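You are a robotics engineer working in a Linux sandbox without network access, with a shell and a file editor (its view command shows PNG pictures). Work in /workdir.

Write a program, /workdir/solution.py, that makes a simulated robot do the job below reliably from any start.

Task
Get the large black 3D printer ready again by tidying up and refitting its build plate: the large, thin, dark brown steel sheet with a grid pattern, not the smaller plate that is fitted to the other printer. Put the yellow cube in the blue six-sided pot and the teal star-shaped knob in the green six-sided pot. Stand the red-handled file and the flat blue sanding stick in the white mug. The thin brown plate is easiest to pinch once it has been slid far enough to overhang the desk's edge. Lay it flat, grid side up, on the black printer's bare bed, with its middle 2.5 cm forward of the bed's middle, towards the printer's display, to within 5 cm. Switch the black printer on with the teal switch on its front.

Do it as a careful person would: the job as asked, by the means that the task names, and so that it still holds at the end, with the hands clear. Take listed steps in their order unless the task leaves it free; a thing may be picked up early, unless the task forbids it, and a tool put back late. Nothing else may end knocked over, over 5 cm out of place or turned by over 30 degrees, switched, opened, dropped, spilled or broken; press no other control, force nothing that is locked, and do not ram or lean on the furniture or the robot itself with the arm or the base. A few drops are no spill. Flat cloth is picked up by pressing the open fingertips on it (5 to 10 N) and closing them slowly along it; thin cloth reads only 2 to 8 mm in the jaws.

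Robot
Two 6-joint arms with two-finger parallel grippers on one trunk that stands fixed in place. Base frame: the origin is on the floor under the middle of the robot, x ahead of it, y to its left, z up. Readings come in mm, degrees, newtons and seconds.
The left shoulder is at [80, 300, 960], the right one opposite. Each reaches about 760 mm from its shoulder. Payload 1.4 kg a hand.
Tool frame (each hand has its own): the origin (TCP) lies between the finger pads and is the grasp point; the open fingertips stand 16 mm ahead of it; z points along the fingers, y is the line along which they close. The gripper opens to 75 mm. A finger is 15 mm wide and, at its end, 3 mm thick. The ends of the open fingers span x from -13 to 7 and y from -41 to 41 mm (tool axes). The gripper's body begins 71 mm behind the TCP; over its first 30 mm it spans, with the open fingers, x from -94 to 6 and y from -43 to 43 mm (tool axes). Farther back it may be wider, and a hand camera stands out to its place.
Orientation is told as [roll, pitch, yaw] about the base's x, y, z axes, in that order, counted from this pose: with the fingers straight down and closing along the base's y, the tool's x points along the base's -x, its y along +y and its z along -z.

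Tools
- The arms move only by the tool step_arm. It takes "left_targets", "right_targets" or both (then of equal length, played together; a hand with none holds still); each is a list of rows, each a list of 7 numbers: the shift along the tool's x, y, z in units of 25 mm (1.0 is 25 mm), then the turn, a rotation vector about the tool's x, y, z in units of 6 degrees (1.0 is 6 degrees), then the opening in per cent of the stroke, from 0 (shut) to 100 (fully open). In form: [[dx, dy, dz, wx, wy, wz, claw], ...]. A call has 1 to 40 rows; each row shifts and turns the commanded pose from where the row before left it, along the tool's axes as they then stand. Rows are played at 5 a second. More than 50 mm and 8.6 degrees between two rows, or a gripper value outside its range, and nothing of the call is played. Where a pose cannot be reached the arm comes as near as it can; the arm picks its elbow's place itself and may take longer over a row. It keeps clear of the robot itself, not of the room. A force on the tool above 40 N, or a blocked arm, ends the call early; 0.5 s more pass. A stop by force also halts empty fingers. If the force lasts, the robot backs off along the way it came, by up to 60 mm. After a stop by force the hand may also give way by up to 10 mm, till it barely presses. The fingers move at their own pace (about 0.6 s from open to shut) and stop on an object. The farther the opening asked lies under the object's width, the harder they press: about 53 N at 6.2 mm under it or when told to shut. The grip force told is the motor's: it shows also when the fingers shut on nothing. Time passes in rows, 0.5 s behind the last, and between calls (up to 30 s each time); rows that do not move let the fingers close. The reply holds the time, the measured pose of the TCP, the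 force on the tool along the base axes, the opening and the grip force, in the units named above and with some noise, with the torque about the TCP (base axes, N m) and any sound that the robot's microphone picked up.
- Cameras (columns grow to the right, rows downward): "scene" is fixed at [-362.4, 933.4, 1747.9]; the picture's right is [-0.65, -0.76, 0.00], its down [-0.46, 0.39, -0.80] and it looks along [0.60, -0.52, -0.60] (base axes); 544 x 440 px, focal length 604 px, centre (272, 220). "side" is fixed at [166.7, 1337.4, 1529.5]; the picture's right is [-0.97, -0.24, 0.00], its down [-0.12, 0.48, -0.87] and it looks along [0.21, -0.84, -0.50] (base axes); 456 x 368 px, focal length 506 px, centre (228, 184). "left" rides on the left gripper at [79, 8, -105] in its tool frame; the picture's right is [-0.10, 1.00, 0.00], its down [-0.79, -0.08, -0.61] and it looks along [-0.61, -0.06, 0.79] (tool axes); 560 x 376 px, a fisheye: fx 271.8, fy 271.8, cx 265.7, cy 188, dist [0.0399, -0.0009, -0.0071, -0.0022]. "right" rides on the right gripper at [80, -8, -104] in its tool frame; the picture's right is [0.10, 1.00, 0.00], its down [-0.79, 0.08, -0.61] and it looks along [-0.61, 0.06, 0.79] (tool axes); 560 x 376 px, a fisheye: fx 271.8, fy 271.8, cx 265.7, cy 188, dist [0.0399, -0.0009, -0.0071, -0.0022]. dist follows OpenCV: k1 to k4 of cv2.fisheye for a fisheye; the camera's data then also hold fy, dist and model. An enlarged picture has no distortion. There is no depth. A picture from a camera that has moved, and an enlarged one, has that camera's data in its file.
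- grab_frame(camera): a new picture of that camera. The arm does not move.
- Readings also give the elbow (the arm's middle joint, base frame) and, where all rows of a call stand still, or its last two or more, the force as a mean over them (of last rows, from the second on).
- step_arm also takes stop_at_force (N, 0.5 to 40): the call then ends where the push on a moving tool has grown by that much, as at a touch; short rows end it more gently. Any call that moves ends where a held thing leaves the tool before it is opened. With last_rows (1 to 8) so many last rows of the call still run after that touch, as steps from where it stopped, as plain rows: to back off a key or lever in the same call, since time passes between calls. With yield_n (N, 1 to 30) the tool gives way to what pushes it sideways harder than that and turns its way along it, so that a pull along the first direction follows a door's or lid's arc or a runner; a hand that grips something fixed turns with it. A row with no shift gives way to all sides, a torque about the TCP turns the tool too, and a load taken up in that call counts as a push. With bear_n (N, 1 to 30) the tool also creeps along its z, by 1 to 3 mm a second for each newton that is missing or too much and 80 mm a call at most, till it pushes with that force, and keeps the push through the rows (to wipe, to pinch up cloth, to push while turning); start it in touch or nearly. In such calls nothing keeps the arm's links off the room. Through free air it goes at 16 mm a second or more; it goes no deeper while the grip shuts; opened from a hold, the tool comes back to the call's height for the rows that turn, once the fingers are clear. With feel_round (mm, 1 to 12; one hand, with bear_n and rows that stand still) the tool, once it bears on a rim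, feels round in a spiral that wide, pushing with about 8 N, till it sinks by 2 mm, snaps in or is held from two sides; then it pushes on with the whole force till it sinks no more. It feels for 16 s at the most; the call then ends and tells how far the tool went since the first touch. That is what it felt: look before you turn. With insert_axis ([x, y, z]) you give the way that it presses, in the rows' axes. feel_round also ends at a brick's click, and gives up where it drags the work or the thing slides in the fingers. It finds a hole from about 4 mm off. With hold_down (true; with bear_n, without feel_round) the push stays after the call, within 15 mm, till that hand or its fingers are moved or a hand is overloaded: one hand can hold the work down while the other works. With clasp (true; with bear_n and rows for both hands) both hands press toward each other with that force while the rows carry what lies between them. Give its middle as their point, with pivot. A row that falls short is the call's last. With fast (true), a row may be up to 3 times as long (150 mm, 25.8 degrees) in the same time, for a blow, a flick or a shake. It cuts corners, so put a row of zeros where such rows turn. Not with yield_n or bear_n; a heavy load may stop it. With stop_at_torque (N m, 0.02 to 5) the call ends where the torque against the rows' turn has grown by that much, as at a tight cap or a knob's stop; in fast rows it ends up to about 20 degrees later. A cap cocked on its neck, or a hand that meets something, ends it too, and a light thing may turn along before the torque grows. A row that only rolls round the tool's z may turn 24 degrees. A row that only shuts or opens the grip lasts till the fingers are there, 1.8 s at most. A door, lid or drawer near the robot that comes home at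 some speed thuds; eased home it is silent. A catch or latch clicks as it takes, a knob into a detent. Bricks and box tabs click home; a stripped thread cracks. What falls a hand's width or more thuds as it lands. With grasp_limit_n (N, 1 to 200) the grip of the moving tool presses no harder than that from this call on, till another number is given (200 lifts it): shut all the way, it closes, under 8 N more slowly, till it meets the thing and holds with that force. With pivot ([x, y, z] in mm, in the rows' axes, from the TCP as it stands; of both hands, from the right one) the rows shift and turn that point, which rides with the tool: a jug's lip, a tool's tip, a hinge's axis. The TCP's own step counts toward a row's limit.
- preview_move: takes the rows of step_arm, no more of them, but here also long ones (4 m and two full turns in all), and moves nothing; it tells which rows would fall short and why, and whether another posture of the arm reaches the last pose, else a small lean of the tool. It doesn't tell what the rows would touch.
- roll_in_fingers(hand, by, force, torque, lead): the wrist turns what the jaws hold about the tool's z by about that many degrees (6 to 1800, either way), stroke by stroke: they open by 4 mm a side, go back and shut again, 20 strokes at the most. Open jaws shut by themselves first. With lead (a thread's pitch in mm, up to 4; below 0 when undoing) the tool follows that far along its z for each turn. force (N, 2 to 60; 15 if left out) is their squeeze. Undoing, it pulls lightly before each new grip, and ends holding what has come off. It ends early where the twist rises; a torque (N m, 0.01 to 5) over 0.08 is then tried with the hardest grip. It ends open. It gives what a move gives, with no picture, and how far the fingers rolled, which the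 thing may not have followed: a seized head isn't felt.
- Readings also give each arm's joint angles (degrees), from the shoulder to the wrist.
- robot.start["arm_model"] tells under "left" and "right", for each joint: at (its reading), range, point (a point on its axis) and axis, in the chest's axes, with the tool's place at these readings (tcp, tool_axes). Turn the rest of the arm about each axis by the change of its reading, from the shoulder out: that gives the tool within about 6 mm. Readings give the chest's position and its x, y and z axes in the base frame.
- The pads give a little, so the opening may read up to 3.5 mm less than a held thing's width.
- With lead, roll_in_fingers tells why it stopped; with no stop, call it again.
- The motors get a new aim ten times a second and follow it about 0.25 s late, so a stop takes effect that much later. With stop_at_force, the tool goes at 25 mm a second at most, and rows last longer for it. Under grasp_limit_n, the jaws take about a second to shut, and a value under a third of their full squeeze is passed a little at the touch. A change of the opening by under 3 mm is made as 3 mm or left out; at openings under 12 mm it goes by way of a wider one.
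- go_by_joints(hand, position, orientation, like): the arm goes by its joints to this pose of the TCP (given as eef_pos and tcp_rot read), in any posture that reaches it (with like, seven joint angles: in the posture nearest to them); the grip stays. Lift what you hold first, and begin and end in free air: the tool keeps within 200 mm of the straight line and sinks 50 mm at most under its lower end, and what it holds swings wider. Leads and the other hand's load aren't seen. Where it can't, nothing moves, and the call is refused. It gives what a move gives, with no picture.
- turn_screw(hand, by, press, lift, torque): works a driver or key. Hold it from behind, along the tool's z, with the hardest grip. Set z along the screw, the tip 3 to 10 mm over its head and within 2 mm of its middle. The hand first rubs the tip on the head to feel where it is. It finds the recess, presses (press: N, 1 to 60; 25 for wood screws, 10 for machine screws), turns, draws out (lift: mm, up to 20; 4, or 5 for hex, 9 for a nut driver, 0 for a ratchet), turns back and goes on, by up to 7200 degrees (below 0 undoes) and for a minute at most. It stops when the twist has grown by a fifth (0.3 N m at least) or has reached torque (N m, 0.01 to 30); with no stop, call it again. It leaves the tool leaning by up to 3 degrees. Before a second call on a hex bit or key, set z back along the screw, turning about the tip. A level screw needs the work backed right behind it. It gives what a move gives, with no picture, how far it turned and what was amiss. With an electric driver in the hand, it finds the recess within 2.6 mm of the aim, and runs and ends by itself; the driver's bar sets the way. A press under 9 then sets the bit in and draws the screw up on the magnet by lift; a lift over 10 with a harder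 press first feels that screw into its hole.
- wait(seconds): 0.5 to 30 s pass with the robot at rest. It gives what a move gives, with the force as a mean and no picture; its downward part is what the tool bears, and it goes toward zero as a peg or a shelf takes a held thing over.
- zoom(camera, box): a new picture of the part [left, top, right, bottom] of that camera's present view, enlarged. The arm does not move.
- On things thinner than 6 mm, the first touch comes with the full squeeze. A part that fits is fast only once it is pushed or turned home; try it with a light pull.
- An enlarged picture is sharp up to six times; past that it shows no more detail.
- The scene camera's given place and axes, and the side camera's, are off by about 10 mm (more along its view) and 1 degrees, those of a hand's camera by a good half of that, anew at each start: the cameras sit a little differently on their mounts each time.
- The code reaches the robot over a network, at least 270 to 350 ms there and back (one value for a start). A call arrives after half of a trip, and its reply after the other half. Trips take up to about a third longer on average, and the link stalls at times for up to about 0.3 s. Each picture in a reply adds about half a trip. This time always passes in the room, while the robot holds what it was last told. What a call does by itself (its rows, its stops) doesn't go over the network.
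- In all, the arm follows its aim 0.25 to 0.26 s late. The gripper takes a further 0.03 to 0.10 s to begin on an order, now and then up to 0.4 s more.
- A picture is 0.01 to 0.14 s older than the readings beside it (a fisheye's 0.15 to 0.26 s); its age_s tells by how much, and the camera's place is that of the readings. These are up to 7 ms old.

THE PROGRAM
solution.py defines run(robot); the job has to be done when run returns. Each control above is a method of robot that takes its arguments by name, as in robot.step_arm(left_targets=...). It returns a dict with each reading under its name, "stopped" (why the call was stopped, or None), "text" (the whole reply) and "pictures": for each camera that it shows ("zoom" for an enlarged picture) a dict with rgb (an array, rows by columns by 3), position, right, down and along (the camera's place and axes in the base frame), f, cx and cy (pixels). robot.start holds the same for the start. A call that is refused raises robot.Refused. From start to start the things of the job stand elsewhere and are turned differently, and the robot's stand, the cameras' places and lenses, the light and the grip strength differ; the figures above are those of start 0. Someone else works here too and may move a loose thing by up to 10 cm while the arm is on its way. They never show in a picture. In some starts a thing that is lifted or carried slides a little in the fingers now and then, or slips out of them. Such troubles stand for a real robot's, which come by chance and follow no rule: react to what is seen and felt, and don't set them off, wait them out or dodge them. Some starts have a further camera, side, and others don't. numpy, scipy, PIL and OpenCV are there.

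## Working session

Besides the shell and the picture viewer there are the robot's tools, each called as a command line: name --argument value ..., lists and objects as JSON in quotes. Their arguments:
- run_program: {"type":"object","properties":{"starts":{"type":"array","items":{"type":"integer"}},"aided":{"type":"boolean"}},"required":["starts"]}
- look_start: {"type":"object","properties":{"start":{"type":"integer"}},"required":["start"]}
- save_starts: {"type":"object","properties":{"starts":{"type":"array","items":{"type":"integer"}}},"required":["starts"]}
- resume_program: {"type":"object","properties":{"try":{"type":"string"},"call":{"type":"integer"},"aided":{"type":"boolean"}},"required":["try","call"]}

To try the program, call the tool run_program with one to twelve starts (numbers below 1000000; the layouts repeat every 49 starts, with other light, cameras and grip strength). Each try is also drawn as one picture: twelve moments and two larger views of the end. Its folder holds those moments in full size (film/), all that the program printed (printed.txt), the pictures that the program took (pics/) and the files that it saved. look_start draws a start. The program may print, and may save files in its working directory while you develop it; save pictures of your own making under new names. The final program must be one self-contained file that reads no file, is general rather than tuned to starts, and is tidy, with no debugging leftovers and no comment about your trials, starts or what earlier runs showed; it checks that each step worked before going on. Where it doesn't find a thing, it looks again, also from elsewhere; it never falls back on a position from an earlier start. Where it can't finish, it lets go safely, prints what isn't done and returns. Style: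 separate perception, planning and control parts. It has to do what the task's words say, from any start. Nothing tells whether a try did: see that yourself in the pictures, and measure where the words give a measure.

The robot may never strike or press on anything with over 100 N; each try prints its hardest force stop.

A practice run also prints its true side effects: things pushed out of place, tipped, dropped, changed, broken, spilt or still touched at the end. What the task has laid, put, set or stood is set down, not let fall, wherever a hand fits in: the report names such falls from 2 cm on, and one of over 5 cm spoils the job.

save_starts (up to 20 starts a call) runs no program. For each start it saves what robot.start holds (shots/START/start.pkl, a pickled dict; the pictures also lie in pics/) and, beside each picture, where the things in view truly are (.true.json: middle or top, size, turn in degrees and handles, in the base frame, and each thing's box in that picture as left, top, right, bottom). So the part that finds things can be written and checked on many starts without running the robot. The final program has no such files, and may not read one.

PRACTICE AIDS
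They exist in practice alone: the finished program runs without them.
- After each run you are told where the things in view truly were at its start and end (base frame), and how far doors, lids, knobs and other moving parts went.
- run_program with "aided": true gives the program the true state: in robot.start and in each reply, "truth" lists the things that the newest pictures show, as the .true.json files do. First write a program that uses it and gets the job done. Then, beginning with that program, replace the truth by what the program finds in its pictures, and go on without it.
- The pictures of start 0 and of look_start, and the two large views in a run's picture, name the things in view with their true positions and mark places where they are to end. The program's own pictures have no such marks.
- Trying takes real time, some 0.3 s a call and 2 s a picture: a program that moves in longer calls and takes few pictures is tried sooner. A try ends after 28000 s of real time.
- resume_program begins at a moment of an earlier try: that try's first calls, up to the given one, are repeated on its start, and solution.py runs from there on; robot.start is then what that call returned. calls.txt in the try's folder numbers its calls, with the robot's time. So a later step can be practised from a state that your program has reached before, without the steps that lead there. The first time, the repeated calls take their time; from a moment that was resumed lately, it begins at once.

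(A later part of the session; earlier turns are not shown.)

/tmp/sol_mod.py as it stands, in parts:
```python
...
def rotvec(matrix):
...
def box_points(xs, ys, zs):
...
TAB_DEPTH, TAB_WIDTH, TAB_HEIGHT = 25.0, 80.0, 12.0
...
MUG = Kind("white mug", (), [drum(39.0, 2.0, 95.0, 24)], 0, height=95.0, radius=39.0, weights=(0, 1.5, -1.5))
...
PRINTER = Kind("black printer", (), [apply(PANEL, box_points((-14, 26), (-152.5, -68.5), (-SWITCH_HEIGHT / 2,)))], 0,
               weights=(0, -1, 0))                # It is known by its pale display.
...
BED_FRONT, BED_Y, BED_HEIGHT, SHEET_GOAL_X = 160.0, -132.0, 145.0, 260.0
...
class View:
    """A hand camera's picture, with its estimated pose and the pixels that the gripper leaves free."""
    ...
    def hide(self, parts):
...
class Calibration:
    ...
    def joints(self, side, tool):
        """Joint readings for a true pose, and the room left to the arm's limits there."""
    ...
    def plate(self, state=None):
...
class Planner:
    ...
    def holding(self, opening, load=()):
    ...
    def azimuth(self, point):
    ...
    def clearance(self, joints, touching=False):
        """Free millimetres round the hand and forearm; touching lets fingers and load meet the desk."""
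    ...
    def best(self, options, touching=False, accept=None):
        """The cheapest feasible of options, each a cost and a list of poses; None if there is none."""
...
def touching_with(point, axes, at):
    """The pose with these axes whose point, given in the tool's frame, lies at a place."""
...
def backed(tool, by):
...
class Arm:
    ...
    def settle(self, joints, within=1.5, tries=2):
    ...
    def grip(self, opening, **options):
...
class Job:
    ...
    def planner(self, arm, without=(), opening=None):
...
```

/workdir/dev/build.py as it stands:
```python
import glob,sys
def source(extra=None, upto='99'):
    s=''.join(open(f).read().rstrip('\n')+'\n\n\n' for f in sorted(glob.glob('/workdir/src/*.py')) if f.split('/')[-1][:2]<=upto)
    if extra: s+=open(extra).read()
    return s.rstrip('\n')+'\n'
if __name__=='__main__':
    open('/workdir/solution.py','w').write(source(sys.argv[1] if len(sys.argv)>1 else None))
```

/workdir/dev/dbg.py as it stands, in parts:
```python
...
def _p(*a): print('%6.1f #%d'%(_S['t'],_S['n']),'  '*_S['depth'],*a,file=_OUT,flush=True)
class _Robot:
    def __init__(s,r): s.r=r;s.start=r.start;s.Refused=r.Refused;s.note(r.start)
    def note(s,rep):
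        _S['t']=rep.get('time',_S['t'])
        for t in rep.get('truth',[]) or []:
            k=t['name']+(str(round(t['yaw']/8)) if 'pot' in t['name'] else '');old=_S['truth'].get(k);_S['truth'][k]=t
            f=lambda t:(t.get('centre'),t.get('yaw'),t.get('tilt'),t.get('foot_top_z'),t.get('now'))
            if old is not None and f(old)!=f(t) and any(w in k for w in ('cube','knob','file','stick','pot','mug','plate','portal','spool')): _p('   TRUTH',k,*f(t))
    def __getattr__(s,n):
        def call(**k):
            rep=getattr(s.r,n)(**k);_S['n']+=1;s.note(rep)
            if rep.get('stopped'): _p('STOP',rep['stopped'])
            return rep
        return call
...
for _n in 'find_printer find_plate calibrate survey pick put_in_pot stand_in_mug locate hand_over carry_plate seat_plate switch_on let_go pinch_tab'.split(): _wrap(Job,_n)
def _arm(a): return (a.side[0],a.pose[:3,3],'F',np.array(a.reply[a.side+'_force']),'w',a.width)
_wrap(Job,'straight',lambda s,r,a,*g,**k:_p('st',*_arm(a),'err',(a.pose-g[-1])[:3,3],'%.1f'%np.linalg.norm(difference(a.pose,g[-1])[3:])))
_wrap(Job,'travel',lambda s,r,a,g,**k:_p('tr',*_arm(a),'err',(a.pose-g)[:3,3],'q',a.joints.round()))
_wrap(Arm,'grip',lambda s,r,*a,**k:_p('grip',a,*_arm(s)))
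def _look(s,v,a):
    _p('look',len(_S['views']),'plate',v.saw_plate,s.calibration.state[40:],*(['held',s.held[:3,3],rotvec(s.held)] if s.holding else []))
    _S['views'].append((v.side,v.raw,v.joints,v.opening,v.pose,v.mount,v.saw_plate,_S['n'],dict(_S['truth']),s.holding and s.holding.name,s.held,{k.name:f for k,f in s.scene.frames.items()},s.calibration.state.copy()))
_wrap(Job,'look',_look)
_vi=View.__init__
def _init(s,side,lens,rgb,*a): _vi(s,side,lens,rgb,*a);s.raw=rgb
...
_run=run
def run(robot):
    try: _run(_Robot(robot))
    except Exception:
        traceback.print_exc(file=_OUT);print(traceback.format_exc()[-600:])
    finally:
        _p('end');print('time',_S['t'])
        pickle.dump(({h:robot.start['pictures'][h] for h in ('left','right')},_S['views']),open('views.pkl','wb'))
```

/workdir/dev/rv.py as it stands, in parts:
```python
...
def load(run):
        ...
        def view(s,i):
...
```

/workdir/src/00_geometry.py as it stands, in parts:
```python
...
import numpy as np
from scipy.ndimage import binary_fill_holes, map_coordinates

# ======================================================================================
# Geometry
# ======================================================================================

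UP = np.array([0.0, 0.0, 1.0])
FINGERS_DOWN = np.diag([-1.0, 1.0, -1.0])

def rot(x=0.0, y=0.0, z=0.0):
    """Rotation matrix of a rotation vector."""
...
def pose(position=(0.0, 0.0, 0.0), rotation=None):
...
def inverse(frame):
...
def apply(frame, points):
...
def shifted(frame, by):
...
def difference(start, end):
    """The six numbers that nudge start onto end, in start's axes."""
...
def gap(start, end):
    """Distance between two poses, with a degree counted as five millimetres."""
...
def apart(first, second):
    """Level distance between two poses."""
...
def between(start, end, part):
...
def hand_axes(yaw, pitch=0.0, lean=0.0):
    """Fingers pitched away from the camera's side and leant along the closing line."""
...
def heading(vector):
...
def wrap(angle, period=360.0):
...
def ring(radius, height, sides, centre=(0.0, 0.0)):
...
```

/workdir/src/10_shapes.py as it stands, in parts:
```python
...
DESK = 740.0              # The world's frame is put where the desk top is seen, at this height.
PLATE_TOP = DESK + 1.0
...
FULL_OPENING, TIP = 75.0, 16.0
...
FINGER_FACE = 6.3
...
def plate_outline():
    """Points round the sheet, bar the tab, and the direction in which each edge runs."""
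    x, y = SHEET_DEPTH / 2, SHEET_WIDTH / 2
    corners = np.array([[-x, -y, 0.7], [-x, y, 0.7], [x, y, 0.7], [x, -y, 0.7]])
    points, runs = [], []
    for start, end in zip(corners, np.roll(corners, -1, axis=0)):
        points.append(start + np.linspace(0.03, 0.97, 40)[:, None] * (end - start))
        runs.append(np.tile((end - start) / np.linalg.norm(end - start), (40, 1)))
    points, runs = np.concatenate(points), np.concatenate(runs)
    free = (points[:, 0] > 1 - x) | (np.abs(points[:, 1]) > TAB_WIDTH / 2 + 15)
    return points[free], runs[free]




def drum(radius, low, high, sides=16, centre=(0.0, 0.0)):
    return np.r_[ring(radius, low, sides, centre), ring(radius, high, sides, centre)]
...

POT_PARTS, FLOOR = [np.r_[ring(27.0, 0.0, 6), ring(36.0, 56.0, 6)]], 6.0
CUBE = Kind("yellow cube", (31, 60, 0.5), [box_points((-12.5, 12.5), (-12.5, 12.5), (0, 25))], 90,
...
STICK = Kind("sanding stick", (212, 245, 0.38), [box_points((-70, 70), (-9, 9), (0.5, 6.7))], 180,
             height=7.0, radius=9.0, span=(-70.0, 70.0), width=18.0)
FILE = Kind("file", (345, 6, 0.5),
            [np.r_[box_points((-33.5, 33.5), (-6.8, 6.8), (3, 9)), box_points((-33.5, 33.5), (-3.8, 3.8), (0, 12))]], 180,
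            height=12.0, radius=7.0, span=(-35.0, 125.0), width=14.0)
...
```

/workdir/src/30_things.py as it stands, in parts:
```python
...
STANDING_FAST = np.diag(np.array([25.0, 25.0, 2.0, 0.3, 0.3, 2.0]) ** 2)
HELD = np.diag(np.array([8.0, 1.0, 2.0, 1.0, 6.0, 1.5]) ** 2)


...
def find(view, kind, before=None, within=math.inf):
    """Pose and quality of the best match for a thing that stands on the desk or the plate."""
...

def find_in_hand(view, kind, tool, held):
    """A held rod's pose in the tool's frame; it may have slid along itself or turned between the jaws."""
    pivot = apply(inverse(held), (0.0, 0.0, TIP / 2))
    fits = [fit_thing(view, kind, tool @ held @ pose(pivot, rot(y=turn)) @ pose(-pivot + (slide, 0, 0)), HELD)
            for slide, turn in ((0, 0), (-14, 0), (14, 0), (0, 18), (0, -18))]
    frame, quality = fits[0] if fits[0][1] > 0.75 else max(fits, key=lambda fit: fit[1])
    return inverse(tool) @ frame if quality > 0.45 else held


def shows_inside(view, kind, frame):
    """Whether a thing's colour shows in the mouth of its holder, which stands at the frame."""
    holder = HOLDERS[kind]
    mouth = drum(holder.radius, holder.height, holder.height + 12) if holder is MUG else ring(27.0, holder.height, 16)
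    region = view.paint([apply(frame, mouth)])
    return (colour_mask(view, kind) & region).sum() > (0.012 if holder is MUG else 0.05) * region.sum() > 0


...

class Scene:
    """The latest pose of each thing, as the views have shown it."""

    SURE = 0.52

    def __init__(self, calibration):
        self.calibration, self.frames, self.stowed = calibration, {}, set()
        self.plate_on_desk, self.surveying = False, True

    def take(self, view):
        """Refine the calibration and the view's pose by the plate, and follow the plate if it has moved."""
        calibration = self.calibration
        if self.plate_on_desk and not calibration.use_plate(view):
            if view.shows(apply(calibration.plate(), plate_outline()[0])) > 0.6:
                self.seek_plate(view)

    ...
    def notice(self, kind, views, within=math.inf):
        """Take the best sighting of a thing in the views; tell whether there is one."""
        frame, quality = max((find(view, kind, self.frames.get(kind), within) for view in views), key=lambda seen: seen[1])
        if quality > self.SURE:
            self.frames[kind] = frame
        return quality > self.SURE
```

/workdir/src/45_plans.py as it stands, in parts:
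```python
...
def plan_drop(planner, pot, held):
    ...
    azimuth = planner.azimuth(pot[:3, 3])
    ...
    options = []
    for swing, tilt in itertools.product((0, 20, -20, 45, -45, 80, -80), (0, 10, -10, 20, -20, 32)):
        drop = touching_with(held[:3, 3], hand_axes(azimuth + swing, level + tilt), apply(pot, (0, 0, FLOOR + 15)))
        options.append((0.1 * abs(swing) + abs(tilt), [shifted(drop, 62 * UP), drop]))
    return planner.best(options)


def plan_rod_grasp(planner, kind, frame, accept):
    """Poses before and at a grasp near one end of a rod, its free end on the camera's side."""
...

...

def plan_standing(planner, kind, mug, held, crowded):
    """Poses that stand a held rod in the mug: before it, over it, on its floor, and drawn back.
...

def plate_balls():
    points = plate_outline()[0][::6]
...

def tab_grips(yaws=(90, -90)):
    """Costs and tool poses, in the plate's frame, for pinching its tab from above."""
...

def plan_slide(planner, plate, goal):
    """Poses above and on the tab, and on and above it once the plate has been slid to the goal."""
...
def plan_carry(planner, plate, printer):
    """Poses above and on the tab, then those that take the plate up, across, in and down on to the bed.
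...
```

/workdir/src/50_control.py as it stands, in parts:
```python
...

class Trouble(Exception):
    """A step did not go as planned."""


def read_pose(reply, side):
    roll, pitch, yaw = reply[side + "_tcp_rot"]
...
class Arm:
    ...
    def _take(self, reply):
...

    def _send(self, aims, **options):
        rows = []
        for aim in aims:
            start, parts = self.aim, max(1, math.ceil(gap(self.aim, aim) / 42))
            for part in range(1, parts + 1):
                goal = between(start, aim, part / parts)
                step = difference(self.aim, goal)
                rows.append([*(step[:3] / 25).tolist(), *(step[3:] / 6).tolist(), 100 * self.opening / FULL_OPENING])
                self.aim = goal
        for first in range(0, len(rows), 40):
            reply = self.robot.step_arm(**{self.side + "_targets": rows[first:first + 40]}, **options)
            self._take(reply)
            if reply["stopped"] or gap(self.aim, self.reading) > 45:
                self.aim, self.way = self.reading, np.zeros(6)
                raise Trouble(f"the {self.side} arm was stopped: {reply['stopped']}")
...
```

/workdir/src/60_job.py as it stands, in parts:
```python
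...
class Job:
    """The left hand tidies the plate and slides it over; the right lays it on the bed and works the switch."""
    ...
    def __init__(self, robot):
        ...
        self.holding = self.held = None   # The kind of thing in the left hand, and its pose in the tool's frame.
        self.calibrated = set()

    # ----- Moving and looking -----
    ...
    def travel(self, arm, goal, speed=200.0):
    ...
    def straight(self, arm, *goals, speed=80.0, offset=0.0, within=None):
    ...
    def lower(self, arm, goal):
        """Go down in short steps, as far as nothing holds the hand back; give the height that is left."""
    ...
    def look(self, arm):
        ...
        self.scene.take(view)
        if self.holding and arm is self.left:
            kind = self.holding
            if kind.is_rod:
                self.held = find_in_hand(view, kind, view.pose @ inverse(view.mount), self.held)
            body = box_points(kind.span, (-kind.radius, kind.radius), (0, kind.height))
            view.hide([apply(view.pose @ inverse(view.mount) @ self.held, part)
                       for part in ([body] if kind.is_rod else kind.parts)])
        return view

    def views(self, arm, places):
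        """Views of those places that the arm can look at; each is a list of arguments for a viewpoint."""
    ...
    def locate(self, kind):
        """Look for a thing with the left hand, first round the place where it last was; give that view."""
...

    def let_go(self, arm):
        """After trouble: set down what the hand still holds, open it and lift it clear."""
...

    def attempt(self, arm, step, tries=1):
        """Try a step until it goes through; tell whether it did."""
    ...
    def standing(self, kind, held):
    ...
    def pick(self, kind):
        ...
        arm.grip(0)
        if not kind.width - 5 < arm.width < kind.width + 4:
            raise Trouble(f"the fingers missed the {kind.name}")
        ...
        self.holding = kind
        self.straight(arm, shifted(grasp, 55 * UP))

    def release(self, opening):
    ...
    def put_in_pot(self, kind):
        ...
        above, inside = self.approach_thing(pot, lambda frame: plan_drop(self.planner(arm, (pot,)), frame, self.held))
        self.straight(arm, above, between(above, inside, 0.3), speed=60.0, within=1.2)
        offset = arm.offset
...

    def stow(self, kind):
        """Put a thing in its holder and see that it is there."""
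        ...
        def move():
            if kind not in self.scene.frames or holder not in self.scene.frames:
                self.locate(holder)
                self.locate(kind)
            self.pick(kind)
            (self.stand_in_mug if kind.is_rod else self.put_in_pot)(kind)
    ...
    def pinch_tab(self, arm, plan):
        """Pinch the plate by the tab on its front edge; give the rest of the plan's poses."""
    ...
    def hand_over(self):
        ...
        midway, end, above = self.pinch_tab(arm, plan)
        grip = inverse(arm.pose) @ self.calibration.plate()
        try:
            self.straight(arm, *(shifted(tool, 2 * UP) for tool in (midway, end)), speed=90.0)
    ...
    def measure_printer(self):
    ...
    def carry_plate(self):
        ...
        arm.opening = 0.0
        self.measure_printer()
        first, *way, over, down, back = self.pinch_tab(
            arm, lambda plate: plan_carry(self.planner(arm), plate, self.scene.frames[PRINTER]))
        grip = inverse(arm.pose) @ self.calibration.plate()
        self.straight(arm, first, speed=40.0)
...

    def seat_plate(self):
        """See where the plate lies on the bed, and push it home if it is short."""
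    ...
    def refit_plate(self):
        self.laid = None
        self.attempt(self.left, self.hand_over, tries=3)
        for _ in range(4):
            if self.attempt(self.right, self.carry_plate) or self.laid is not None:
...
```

View /workdir/v/a.png

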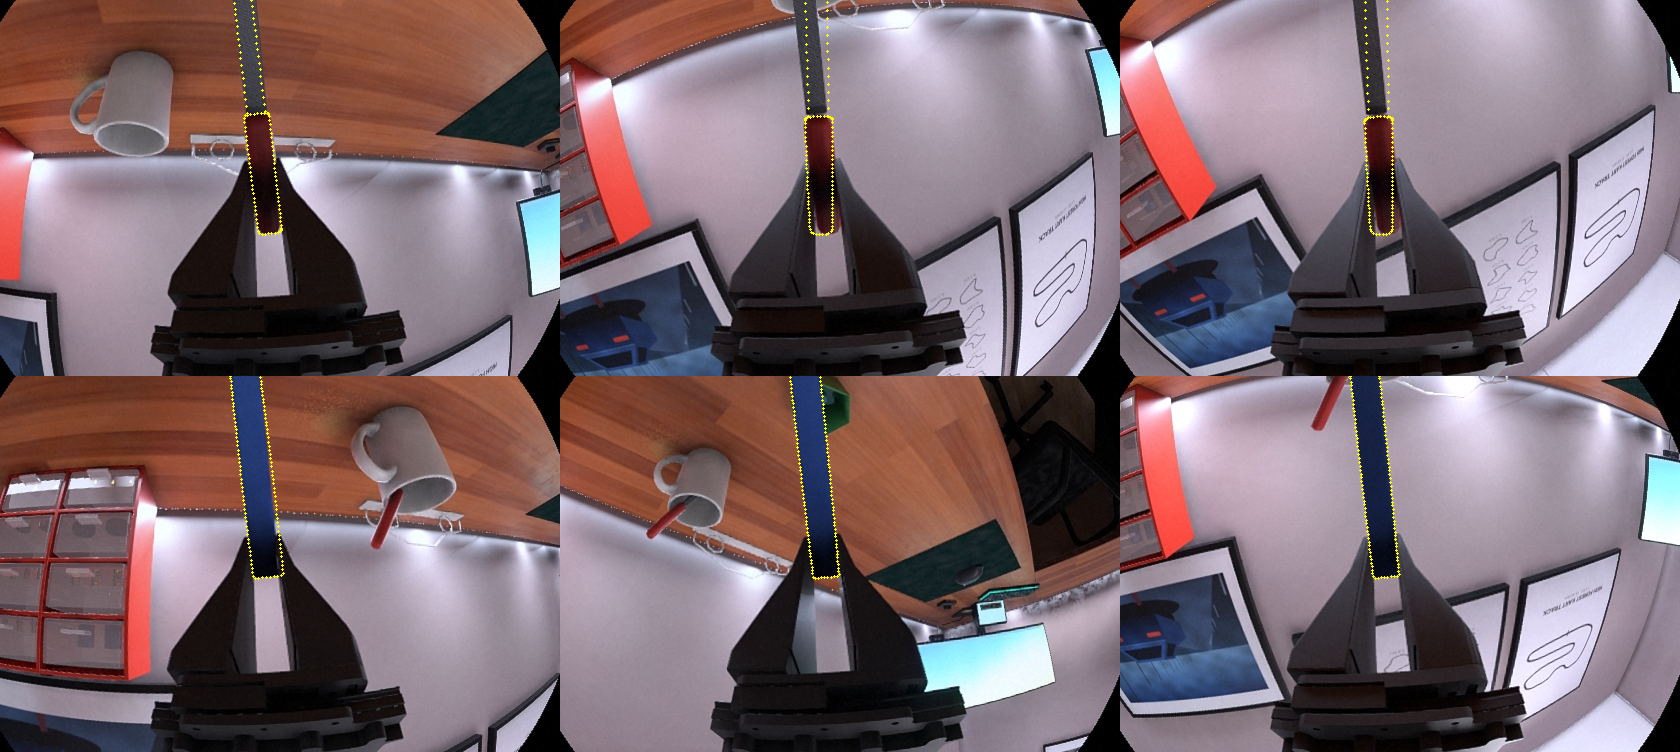

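```bash
cd /workdir; python3 - <<'EOF'
import re
def sub(f,a,b,n=1):
    s=open(f).read(); assert s.count(a)>=1,(f,a); 
    assert n!=1 or s.count(a)==1,(f,a,s.count(a))
    open(f,'w').write(s.replace(a,b))
# Trouble to the top
sub('src/50_control.py','''class Trouble(Exception):
    """A step did not go as planned."""


''','')
sub('src/00_geometry.py','''from scipy.ndimage import binary_fill_holes, map_coordinates

''','''from scipy.ndimage import binary_fill_holes, map_coordinates


class Trouble(Exception):
    """A step did not go as planned."""


''')
sub('src/10_shapes.py','''ring(36.0, 56.0, 6)]], 6.0''','''ring(36.0, 56.0, 6)]], 4.5''')
sub('src/10_shapes.py','''    return points[free], runs[free]




''','''    return points[free], runs[free]


''')
s=open('src/30_things.py').read()
a=s.index('def find_in_hand');b=s.index('def shows_inside')
s=s[:a]+s[b:]
s=s.replace('''HELD = np.diag(np.array([8.0, 1.0, 2.0, 1.0, 6.0, 1.5]) ** 2)
''','')
s=s.replace('''class Scene:
    """The latest pose of each thing, as the views have shown it."""

    SURE = 0.52

    def __init__(self, calibration):
        self.calibration, self.frames, self.stowed = calibration, {}, set()
''','''class Frames(dict):
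    def __missing__(self, kind):
        raise Trouble(f"the {kind.name} has not been found")


class Scene:
    """The latest pose of each thing, as the views have shown it."""

    SURE, STILL_THERE = 0.52, 0.38

    def __init__(self, calibration):
        self.calibration, self.frames, self.stowed = calibration, Frames(), set()
''')
s=s.replace('''        frame, quality = max((find(view, kind, self.frames.get(kind), within) for view in views), key=lambda seen: seen[1])
        if quality > self.SURE:
            self.frames[kind] = frame
        return quality > self.SURE''','''        before = self.frames.get(kind)
        frame, quality = max((find(view, kind, before, within) for view in views), key=lambda seen: seen[1])
        seen = quality > self.SURE or quality > self.STILL_THERE and before is not None and apart(frame, before) < 6
        if seen:
            self.frames[kind] = frame
        return seen''')
open('src/30_things.py','w').write(s)

s=open('src/45_plans.py').read()
s=s.replace('apply(pot, (0, 0, FLOOR + 15)))','apply(pot, (0, 0, FLOOR + 12)))').replace('[shifted(drop, 62 * UP), drop]','[shifted(drop, 66 * UP), drop]')
a=s.index('def plan_rod_grasp');b=s.index('def plan_standing')
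s=s[:a]+'''def rod_grasps(planner, kind, holds, pitches):
    """Costs and poses before and at grasps of a rod; a hold is a frame, a place along its x and a cost."""
    for (way, x, cost), pitch, lean in itertools.product(holds, pitches, (0, 10, -10, 20, -20)):
        yaw = heading(-way[:2, 0])
        lowest = (-4, 0, TIP) if pitch <= 0 else (FINGER_FACE, 0, TIP)
        height = (1.5 if kind is FILE else -0.5) + 0.2 * abs(lean)
        grasp = touching_with(lowest, hand_axes(yaw, pitch, lean), apply(way, (x, 0, height)))
        effort = 0.5 * abs(pitch - pitches[0]) + 2 * abs(lean) + 0.05 * abs(wrap(yaw - planner.azimuth(way[:3, 3])))
        yield cost + effort, [backed(grasp, 60), grasp]


def plan_rod_grasp(planner, kind, frame, can_stand):
    """A grasp near one end of a rod that lets it be stood up; else any grasp, to lay it out anew."""
    ways = (frame, frame @ pose(rotation=rot(z=180)))
    if kind is FILE:
        ends, places = [(frame, x, cost) for x, cost in ((0, 0), (12, 4), (-14, 4), (24, 9))], (0, 22, -22)
    else:
        ends, places = [(way, x, cost) for way in ways for x, cost in ((-52, 0), (-38, 6))], (0, 28, -28, 55, -55)
    anywhere = [(way, x, 0.1 * abs(x)) for way in ways for x in places]
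    return (planner.best(rod_grasps(planner, kind, ends, (-18, -26, -9, 0, 10, 20)), touching=True,
                         accept=lambda poses: can_stand(in_hand(kind, poses[1], frame)))
            or planner.best(rod_grasps(planner, kind, anywhere, (10, 0, -15, 22, 35, 48)), touching=True))


def in_hand(kind, tool, frame):
    """A thing's frame in the tool's once the jaws have centred it; the stick's x is towards the camera's side."""
    held = inverse(tool) @ frame
    middle, axes = apply(held, (0, 0, kind.height / 2)) * (1, 0, 1), held[:3, :3]
    if kind.is_rod:
        along = held[:3, 0] * (1, 0, 1) * (np.sign(held[0, 0]) if kind is STICK else 1.0)
        along, across = along / np.linalg.norm(along), (0.0, -np.sign(along[0]), 0.0)
        axes = np.array([along, across, np.cross(along, across)]).T
    return pose(middle, axes) @ pose((0, 0, -kind.height / 2))


def plan_laying_out(planner, held, plate):
    """Poses above and at a free place on the plate, where what is held will be easy to take again."""
    options = []
    for x, y, turn in itertools.product((10, -40, 60), (0, 60, -60), range(-180, 180, 30)):
        place = apply(plate, (x, y, PLATE_TOP - DESK + 1))
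        put = pose(place, rot(z=planner.azimuth(place) + 180 + turn)) @ inverse(held)
        options.append((0.1 * (abs(x - 10) + abs(y)) + 0.2 * abs(turn), [shifted(put, 50 * UP), put]))
    return planner.best(options, touching=True)


'''+s[b:]
a=s.index('def plate_balls');b=s.index('def tab_grips')
s=s[:a]+s[b:]
open('src/45_plans.py','w').write(s)

sub('src/50_control.py','''        rows = []
        for aim in aims:
            start, parts = self.aim, max(1, math.ceil(gap(self.aim, aim) / 42))
            for part in range(1, parts + 1):
                goal = between(start, aim, part / parts)
                step = difference(self.aim, goal)
                rows.append([*(step[:3] / 25).tolist(), *(step[3:] / 6).tolist(), 100 * self.opening / FULL_OPENING])
                self.aim = goal
        for first in range(0, len(rows), 40):
            reply = self.robot.step_arm(**{self.side + "_targets": rows[first:first + 40]}, **options)
            self._take(reply)
            if reply["stopped"] or gap(self.aim, self.reading) > 45:
''','''        goals = []
        for start, end in zip([self.aim, *aims], aims):
            parts = max(1, math.ceil(gap(start, end) / 42))
            goals += [between(start, end, part / parts) for part in range(1, parts + 1)]
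        for first in range(0, len(goals), 40):
            batch = goals[first:first + 40]
            steps = [difference(*leg) / (25, 25, 25, 6, 6, 6) for leg in zip([self.aim, *batch], batch)]
            rows = [[*step.tolist(), 100 * self.opening / FULL_OPENING] for step in steps]
            try:
                reply = self.robot.step_arm(**{self.side + "_targets": rows})
            except self.robot.Refused as refusal:
                raise Trouble(f"the {self.side} arm refused a move: {refusal}") from refusal
            self._take(reply)
            self.aim = batch[-1]
            if reply["stopped"] or gap(self.aim, self.reading) > 45:
''')
s=open('src/50_control.py').read()
s=s.replace(', **options','')
open('src/50_control.py','w').write(s)
EOF
grep -n "options" src/50_control.py; cat runs/011_start0/printed.txt; python3 - <<'EOF'
import json
for t in json.load(open('/workdir/shots/0/pics/000_scene.true.json'))['things'] if False else []: pass
import glob
f=glob.glob('/workdir/shots/0/**/*scene.true.json',recursive=True)[0]
d=json.load(open(f))
d=d if isinstance(d,list) else d.get('things',d)
for t in d:
    if 'portal' in t['name'] or 'switch' in t['name']: print(t)
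EOF
```

```text
Trouble: the left hand cannot get at the sanding stick.
Trouble: the left hand cannot get at the sanding stick.
Trouble: the left hand cannot get at the sanding stick.
Trouble: the left hand cannot get at the sanding stick.
Not done: the sanding stick is not in the white mug.
time 289.4
{'name': 'portal printer bed compartment', 'top': [678.0, -290.0, 885.0], 'size': [310.0, 274.0], 'yaw': -90.0}
{'name': 'portal printer power switch', 'centre': [405.0, -158.0, 794.0], 'handles': [[403.0, -158.0, 795.0]], 'moves': 'slides', 'axis': [0.0, -1.0, 0.0], 'now': 0.0, 'shut_open': [0.0, 14.0]}
{'name': 'portal printer print button', 'centre': [411.0, -345.0, 796.0], 'handles': [[408.0, -345.0, 798.0]], 'moves': 'slides', 'axis': [0.9, 0.0, -0.43], 'now': -0.0, 'shut_open': [0.0, 3.0], 'box': [430, 179, 436, 187]}
{'name': 'portal printer heat button', 'centre': [411.0, -385.0, 796.0], 'handles': [[408.0, -385.0, 798.0]], 'moves': 'slides', 'axis': [0.9, 0.0, -0.43], 'now': -0.0, 'shut_open': [0.0, 3.0], 'box': [438, 174, 445, 182]}
{'name': 'portal printer level button', 'centre': [411.0, -425.0, 796.0], 'handles': [[408.0, -425.0, 798.0]], 'moves': 'slides', 'axis': [0.9, 0.0, -0.43], 'now': -0.0, 'shut_open': [0.0, 3.0], 'box': [447, 169, 453, 177]}
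{'name': 'portal printer bed', 'centre': [690.0, -290.0, 875.0], 'handles': [[565.0, -290.0, 881.0]], 'moves': 'slides', 'axis': [-1.0, 0.0, 0.0], 'now': -70.0, 'shut_open': [-70.0, 90.0], 'box': [282, 96, 406, 160]}
```

```bash
cd /workdir; python3 - <<'EOF'
f='src/60_job.py';s=open(f).read()
def sub(a,b):
    global s
    assert s.count(a)==1,(a,s.count(a)); s=s.replace(a,b)
def cut(a,b,new):
    global s
    i=s.index(a);j=s.index(b,i);s=s[:i]+new+s[j:]
sub('''        self.calibrated = set()
''','''        self.way_back = []                # While the right hand has the plate: the poses that it came by.
        self.laid = None                  # The plate's pose, once it is on the bed.
        self.calibrated = set()
''')
cut('''        if self.holding and arm is self.left:
            kind = self.holding
''','''        return view

    def views''','''        if self.holding and arm is self.left:
            kind = self.holding
            if arm.width < kind.width / 2:
                raise Trouble(f"the {kind.name} has slipped out")
            parts = [box_points(kind.span, (-kind.radius, kind.radius), (0, kind.height))] if kind.is_rod else kind.parts
            view.hide([apply(view.pose @ inverse(view.mount) @ self.held, part) for part in parts])
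''')
cut('''    def let_go(self''','''    def attempt''','''    def set_down(self):
        """Lay what the left hand holds on the plate; if it has slipped out, note where it will have fallen."""
        arm, kind = self.left, self.holding
        if arm.width > kind.width / 2:
            back = shifted(self.scene.frames[kind] @ inverse(self.held), 2 * UP)
            above, put = (plan_laying_out(self.planner(arm), self.held, self.calibration.plate())
                          or (shifted(back, 50 * UP), back))
            self.travel(arm, above)
            self.lower(arm, put)
        last = arm.pose @ self.held
        self.scene.frames[kind] = pose((*last[:2, 3], PLATE_TOP), rot(z=heading(last[:2, 0])))
        self.holding = None

    def let_go(self, arm):
        """After trouble: set down what the hand still holds, open it and lift it clear."""
        if arm is self.left and self.holding:
            self.set_down()
        if arm is self.right and self.way_back:
            way_back, self.way_back = self.way_back, []
            if arm.width > TAB_DEPTH / 2:
                self.straight(arm, *way_back, speed=70.0)
        if arm.opening == 0:
            arm.grip(arm.width + 15)
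        planner = self.planner(arm)
        for clear in (shifted(backed(arm.pose, 40), 20 * UP), backed(arm.pose, 30), shifted(arm.pose, (-20, 0, 30))):
            if self.calibration.joints(arm.side, clear)[1] > 2 and planner.clearance(arm.joints) < 30:
                self.straight(arm, clear)
                break

''')
cut('''        if not kind.width - 5 < arm.width''','''        self.straight(arm, shifted(grasp, 55''','''        if not 0.6 * kind.width < arm.width < kind.width + 4:
            raise Trouble(f"the fingers missed the {kind.name}")
        self.holding, self.held = kind, in_hand(kind, arm.pose, self.scene.frames[kind])
''')
cut('''        self.straight(arm, above, between(above, inside, 0.3)''','''    def stow(''','''        self.straight(arm, above, inside, speed=50.0)
        if arm.pose[2, 3] > inside[2, 3] + 14:
            self.straight(arm, above)
            raise Trouble(f"the {kind.name} does not go into the {pot.name}")
        if arm.pose[2, 3] > inside[2, 3] + 3:
            self.straight(arm, shifted(inside, (inside[2, 3] - arm.pose[2, 3]) * UP))
        self.release(kind.width + 8)
        self.straight(arm, above)

    def stand_in_mug(self, kind):
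        arm = self.left
        if self.standing(kind, self.held):
            self.locate(MUG)
        poses = self.standing(kind, self.held)
        if poses is None:
            raise Trouble(f"the {kind.name} cannot be stood up as it is held")
        before, over, stood, back = poses
        self.travel(arm, before, speed=170.0)
        self.straight(arm, over, within=2.5)
        if self.lower(arm, stood) > 45:
            self.straight(arm, over, before)
            raise Trouble(f"the {kind.name} does not go into the mug")
        self.release(48)
        self.straight(arm, back)

''')
sub('''            if kind not in self.scene.frames or holder not in self.scene.frames:
                self.locate(holder)
                self.locate(kind)
''','''            for unseen in {holder, kind} - set(self.scene.frames):
                self.locate(unseen)
''')
cut('''        grip = inverse(arm.pose) @ self.calibration.plate()
        self.straight(arm, first''','''    def seat_plate''','''        grip, self.way_back = inverse(arm.pose) @ self.calibration.plate(), [arm.pose]
        self.straight(arm, first, speed=40.0)
        self.straight(arm, shifted(first, 12 * UP), speed=40.0, within=3.0)
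        load = arm.offset
        self.scene.plate_on_desk = False
        for leg in (way[:3], way[3:], [over]):
            self.way_back.insert(0, arm.pose)
            self.straight(arm, *leg, speed=110.0, offset=load)
            if arm.width < TAB_DEPTH / 2:
                raise Trouble("the plate has slipped out")
        self.laid = level_on_bed(printer, over @ grip)
        arm.settle(self.calibration.joints(arm.side, over)[0], 4.0, 1)
        self.straight(arm, down, speed=35.0, offset=arm.offset)
        self.laid, self.way_back = level_on_bed(printer, arm.pose @ grip), []
        arm.grip(self.TAB_OPENING + 10)
        self.straight(arm, back)

''')
sub('''        self.measure_printer()
        first, *way, over, down, back = self.pinch_tab(
            arm, lambda plate: plan_carry(self.planner(arm), plate, self.scene.frames[PRINTER]))
''','''        self.measure_printer()
        printer = self.scene.frames[PRINTER]
        first, *way, over, down, back = self.pinch_tab(arm, lambda plate: plan_carry(self.planner(arm), plate, printer))
''')
sub('''        self.laid = None
        self.attempt(self.left, self.hand_over, tries=3)
''','''        self.attempt(self.left, self.hand_over, tries=3)
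''')
open(f,'w').write(s)
f='src/45_plans.py';s=open(f).read()
sub('''def plan_slide(''','''def level_on_bed(printer, plate):
    """Where a plate comes to lie that is let down on the bed from this pose."""
    over = inverse(printer) @ plate
    return printer @ pose((*over[:2, 3], BED_HEIGHT), rot(z=heading(over[:2, 0])))


def plan_slide(''')
open(f,'w').write(s)

f='dev/dbg.py';s=open(f).read()
sub('''            if old is not None and f(old)!=f(t) and any(w in k for w in ('cube','knob','file','stick','pot','mug','plate','portal','spool')): _p('   TRUTH',k,*f(t))
''','''            job=_S.get('job');hold=job and job.holding and _TN[job.holding.name]==k
            if old is not None and f(old)!=f(t) and not hold and any(w in k for w in ('cube','knob','file','stick','pot','mug','plate','portal','spool','switch')):
                if 'now' in t or 'centre' not in t or np.abs(np.subtract(t['centre'],old['centre'])).max()>1.5: _p('   TRUTH',k,*f(t))
                else: _S['truth'][k]=dict(t,centre=old['centre'])
            if hold: _S['fresh']=t
''')
sub('''class _Robot:''','''_TN={'yellow cube':'test cube','teal knob':'printed star knob','file':'hand file','sanding stick':'sanding stick'}
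def _held(job):
    t=_S.pop('fresh',None);k=job.holding
    if not (t and k): return []
    f=job.left.pose@job.held;c=apply(f,(np.mean(k.span),0,k.height/2));d=np.array(t['centre'])-c
    out=['| d',d,'foot',t['foot_top_z'][0]]
    if k.is_rod:
        L=np.ptp(k.span);e=t['foot_top_z'][1]-t['foot_top_z'][0];R=math.hypot(L,k.height)
        out+=['el %.0f/%.0f'%(abs(math.degrees(math.asin(f[2,0]))),math.degrees(math.asin(min(1,e/R))-math.atan2(k.height,L))),'tilt %.0f/%d'%(math.degrees(math.acos(f[2,2])),t['tilt'])]
    return out
_ji=Job.__init__
def _jinit(s,r): _ji(s,r);_S['job']=s
Job.__init__=_jinit
class _Robot:''')
sub('''def _arm(a): return (a.side[0],a.pose[:3,3],'F',np.array(a.reply[a.side+'_force']),'w',a.width)''','''def _arm(a): return (a.side[0],a.pose[:3,3].round().astype(int),'F',np.array(a.reply[a.side+'_force']).round().astype(int),'w',a.width,*(_held(_S['job']) if a.side=='left' else []))''')
sub("""'err',(a.pose-g)[:3,3],'q',a.joints.round()))""","""'q',a.joints.round().astype(int)))""")
sub('''*(['held',s.held[:3,3],rotvec(s.held)] if s.holding else []))''',''')''')
sub('''_vi=View.__init__''','''_st=Job.straight
def _straight(s,arm,*g,**k):
    _st(s,arm,*g,**k)
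    if EXTRA_LOOKS and arm is s.left and s.holding and s.holding.is_rod and apart(arm.pose,s.scene.frames[MUG])<70: s.look(arm)
Job.straight=_straight
EXTRA_LOOKS=True
_vi=View.__init__''')
sub('''    try: _run(_Robot(robot))
''','''    try:
        r=_Robot(robot);_run(r)
        if 'truth' in robot.start: r.grab_frame(camera='scene');_p([(k,t.get('now')) for k,t in _S['truth'].items() if 'now' in t])
''')
open(f,'w').write(s)
EOF
python3 dev/build.py dev/dbg.py; python3 -c "import solution"; rm -f out.txt; sed -i 's/DISPLAY/PRINTER/g' dev/t3.py; cat dev/t5.py
```

```text
from off import *
from tab import things
import time,os
os.chdir('/workdir')
def truth_scene(s):
    st=pickle.load(open(f'shots/{s}/start.pkl','rb'));kin,cal,lens=setup(st);cal.state[:]=0;sc=Scene(cal);sc.surveying=False
    pots=[]
    for t in things(s):
        n=t['name'];c=np.array(t.get('centre',(0,0,0)),float);F=pose((c[0],c[1],740),rot(z=t.get('yaw',0)))
        k={'test cube':CUBE,'printed star knob':KNOB,'sanding stick':STICK,'hand file':FILE,'mug':MUG,'portal printer power switch':PRINTER}.get(n)
        if n=='printed plant pot': pots.append(F)
        if n=='build plate': cal.put_plate(pose((c[0]+12.5,c[1],740)))
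        if k is FILE: F=F@pose((-45,0,0))
        if k is MUG: F=F@pose((-19,0,0))
        if k in HOLDERS: F=shifted(F,UP)
        if k: sc.frames[k]=F
    pots.sort(key=lambda F:F[0,3]);sc.frames[BLUE_POT],sc.frames[GREEN_POT]=pots
    return cal,sc
def ang(T):
    z=T[:3,2];y=T[:3,1];yaw=heading(y)-90;l=rot(z=-yaw)@z
    return '%d/%d'%(wrap(yaw),math.degrees(math.atan2(l[0],-l[2])))
if __name__=='__main__':
  for s in range(49):
    cal,sc=truth_scene(s);o=f'{s} ';t=time.time()
    P=lambda side,wo=(),**k:Planner(cal,side,obstacles(sc,wo),**k)
    def m(side,poses): return 'm%d'%min(cal.joints(side,p)[1] for p in poses)
    for k in (CUBE,KNOB):
        g=plan_pinch(P('left',(k,),opening=spread_for(k)),k,sc.frames[k])
        d=g and plan_drop(P('left',(k,HOLDERS[k]),opening=k.width+7),sc.frames[HOLDERS[k]],inverse(g[1])@sc.frames[k])
        o+=(ang(g[1])+'>'+(ang(d[1]) if d else 'NONE') if g else 'NONE')+' ';sc.stowed.add(k)
    for k in (FILE,STICK):
        sc2=Scene(cal);sc2.frames=sc.frames;sc2.stowed=sc.stowed-{FILE};sc2.surveying=False
        mp=Planner(cal,'left',obstacles(sc2,(k,FILE)),k.width)
        stand=lambda held:plan_standing(mp,k,sc.frames[MUG],held,k is STICK)
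        g=plan_rod_grasp(P('left',(k,),opening=spread_for(k)),k,sc.frames[k],stand)
        d=g and stand(rod_in_hand(k,g[1],sc.frames[k]))
        o+=(ang(g[1])+m('left',g)+'>'+ang(d[1])+m('left',d) if g else 'NONE')+' ';sc.stowed.add(k)
    L,R=P('left',opening=50),P('right',opening=50)
    h=plan_handover(L,R,cal.plate(),sc.frames[PRINTER]);pr=sc.frames[PRINTER]
    if h:
        goal=h[3]@inverse(h[1])@cal.plate();c=plan_carry(R,goal,pr);end=c[-2]@inverse(c[1])@goal;e=inverse(pr)@end
        o+='| '+ang(h[1])+m('left',h)+' %d,%d '%tuple(apply(inverse(pr)@goal,(TAB_X,0,0))[:2])+ang(c[1])+m('right',c)+' short %d lean %d '%(260-e[0,3],-rotvec(e)[1])
        p=plan_push(R,pr@pose((e[0,3],-132,145)),pr);o+=ang(p[1]) if p else 'NOPUSH'
    else: o+='| NOHAND'
    w=plan_switch(P('right',(PRINTER_PANEL,),opening=0),pr,0,8);o+=' | '+(ang(w[1]) if w else 'NOSW')
    print(o,'%.1fs'%(time.time()-t))
```

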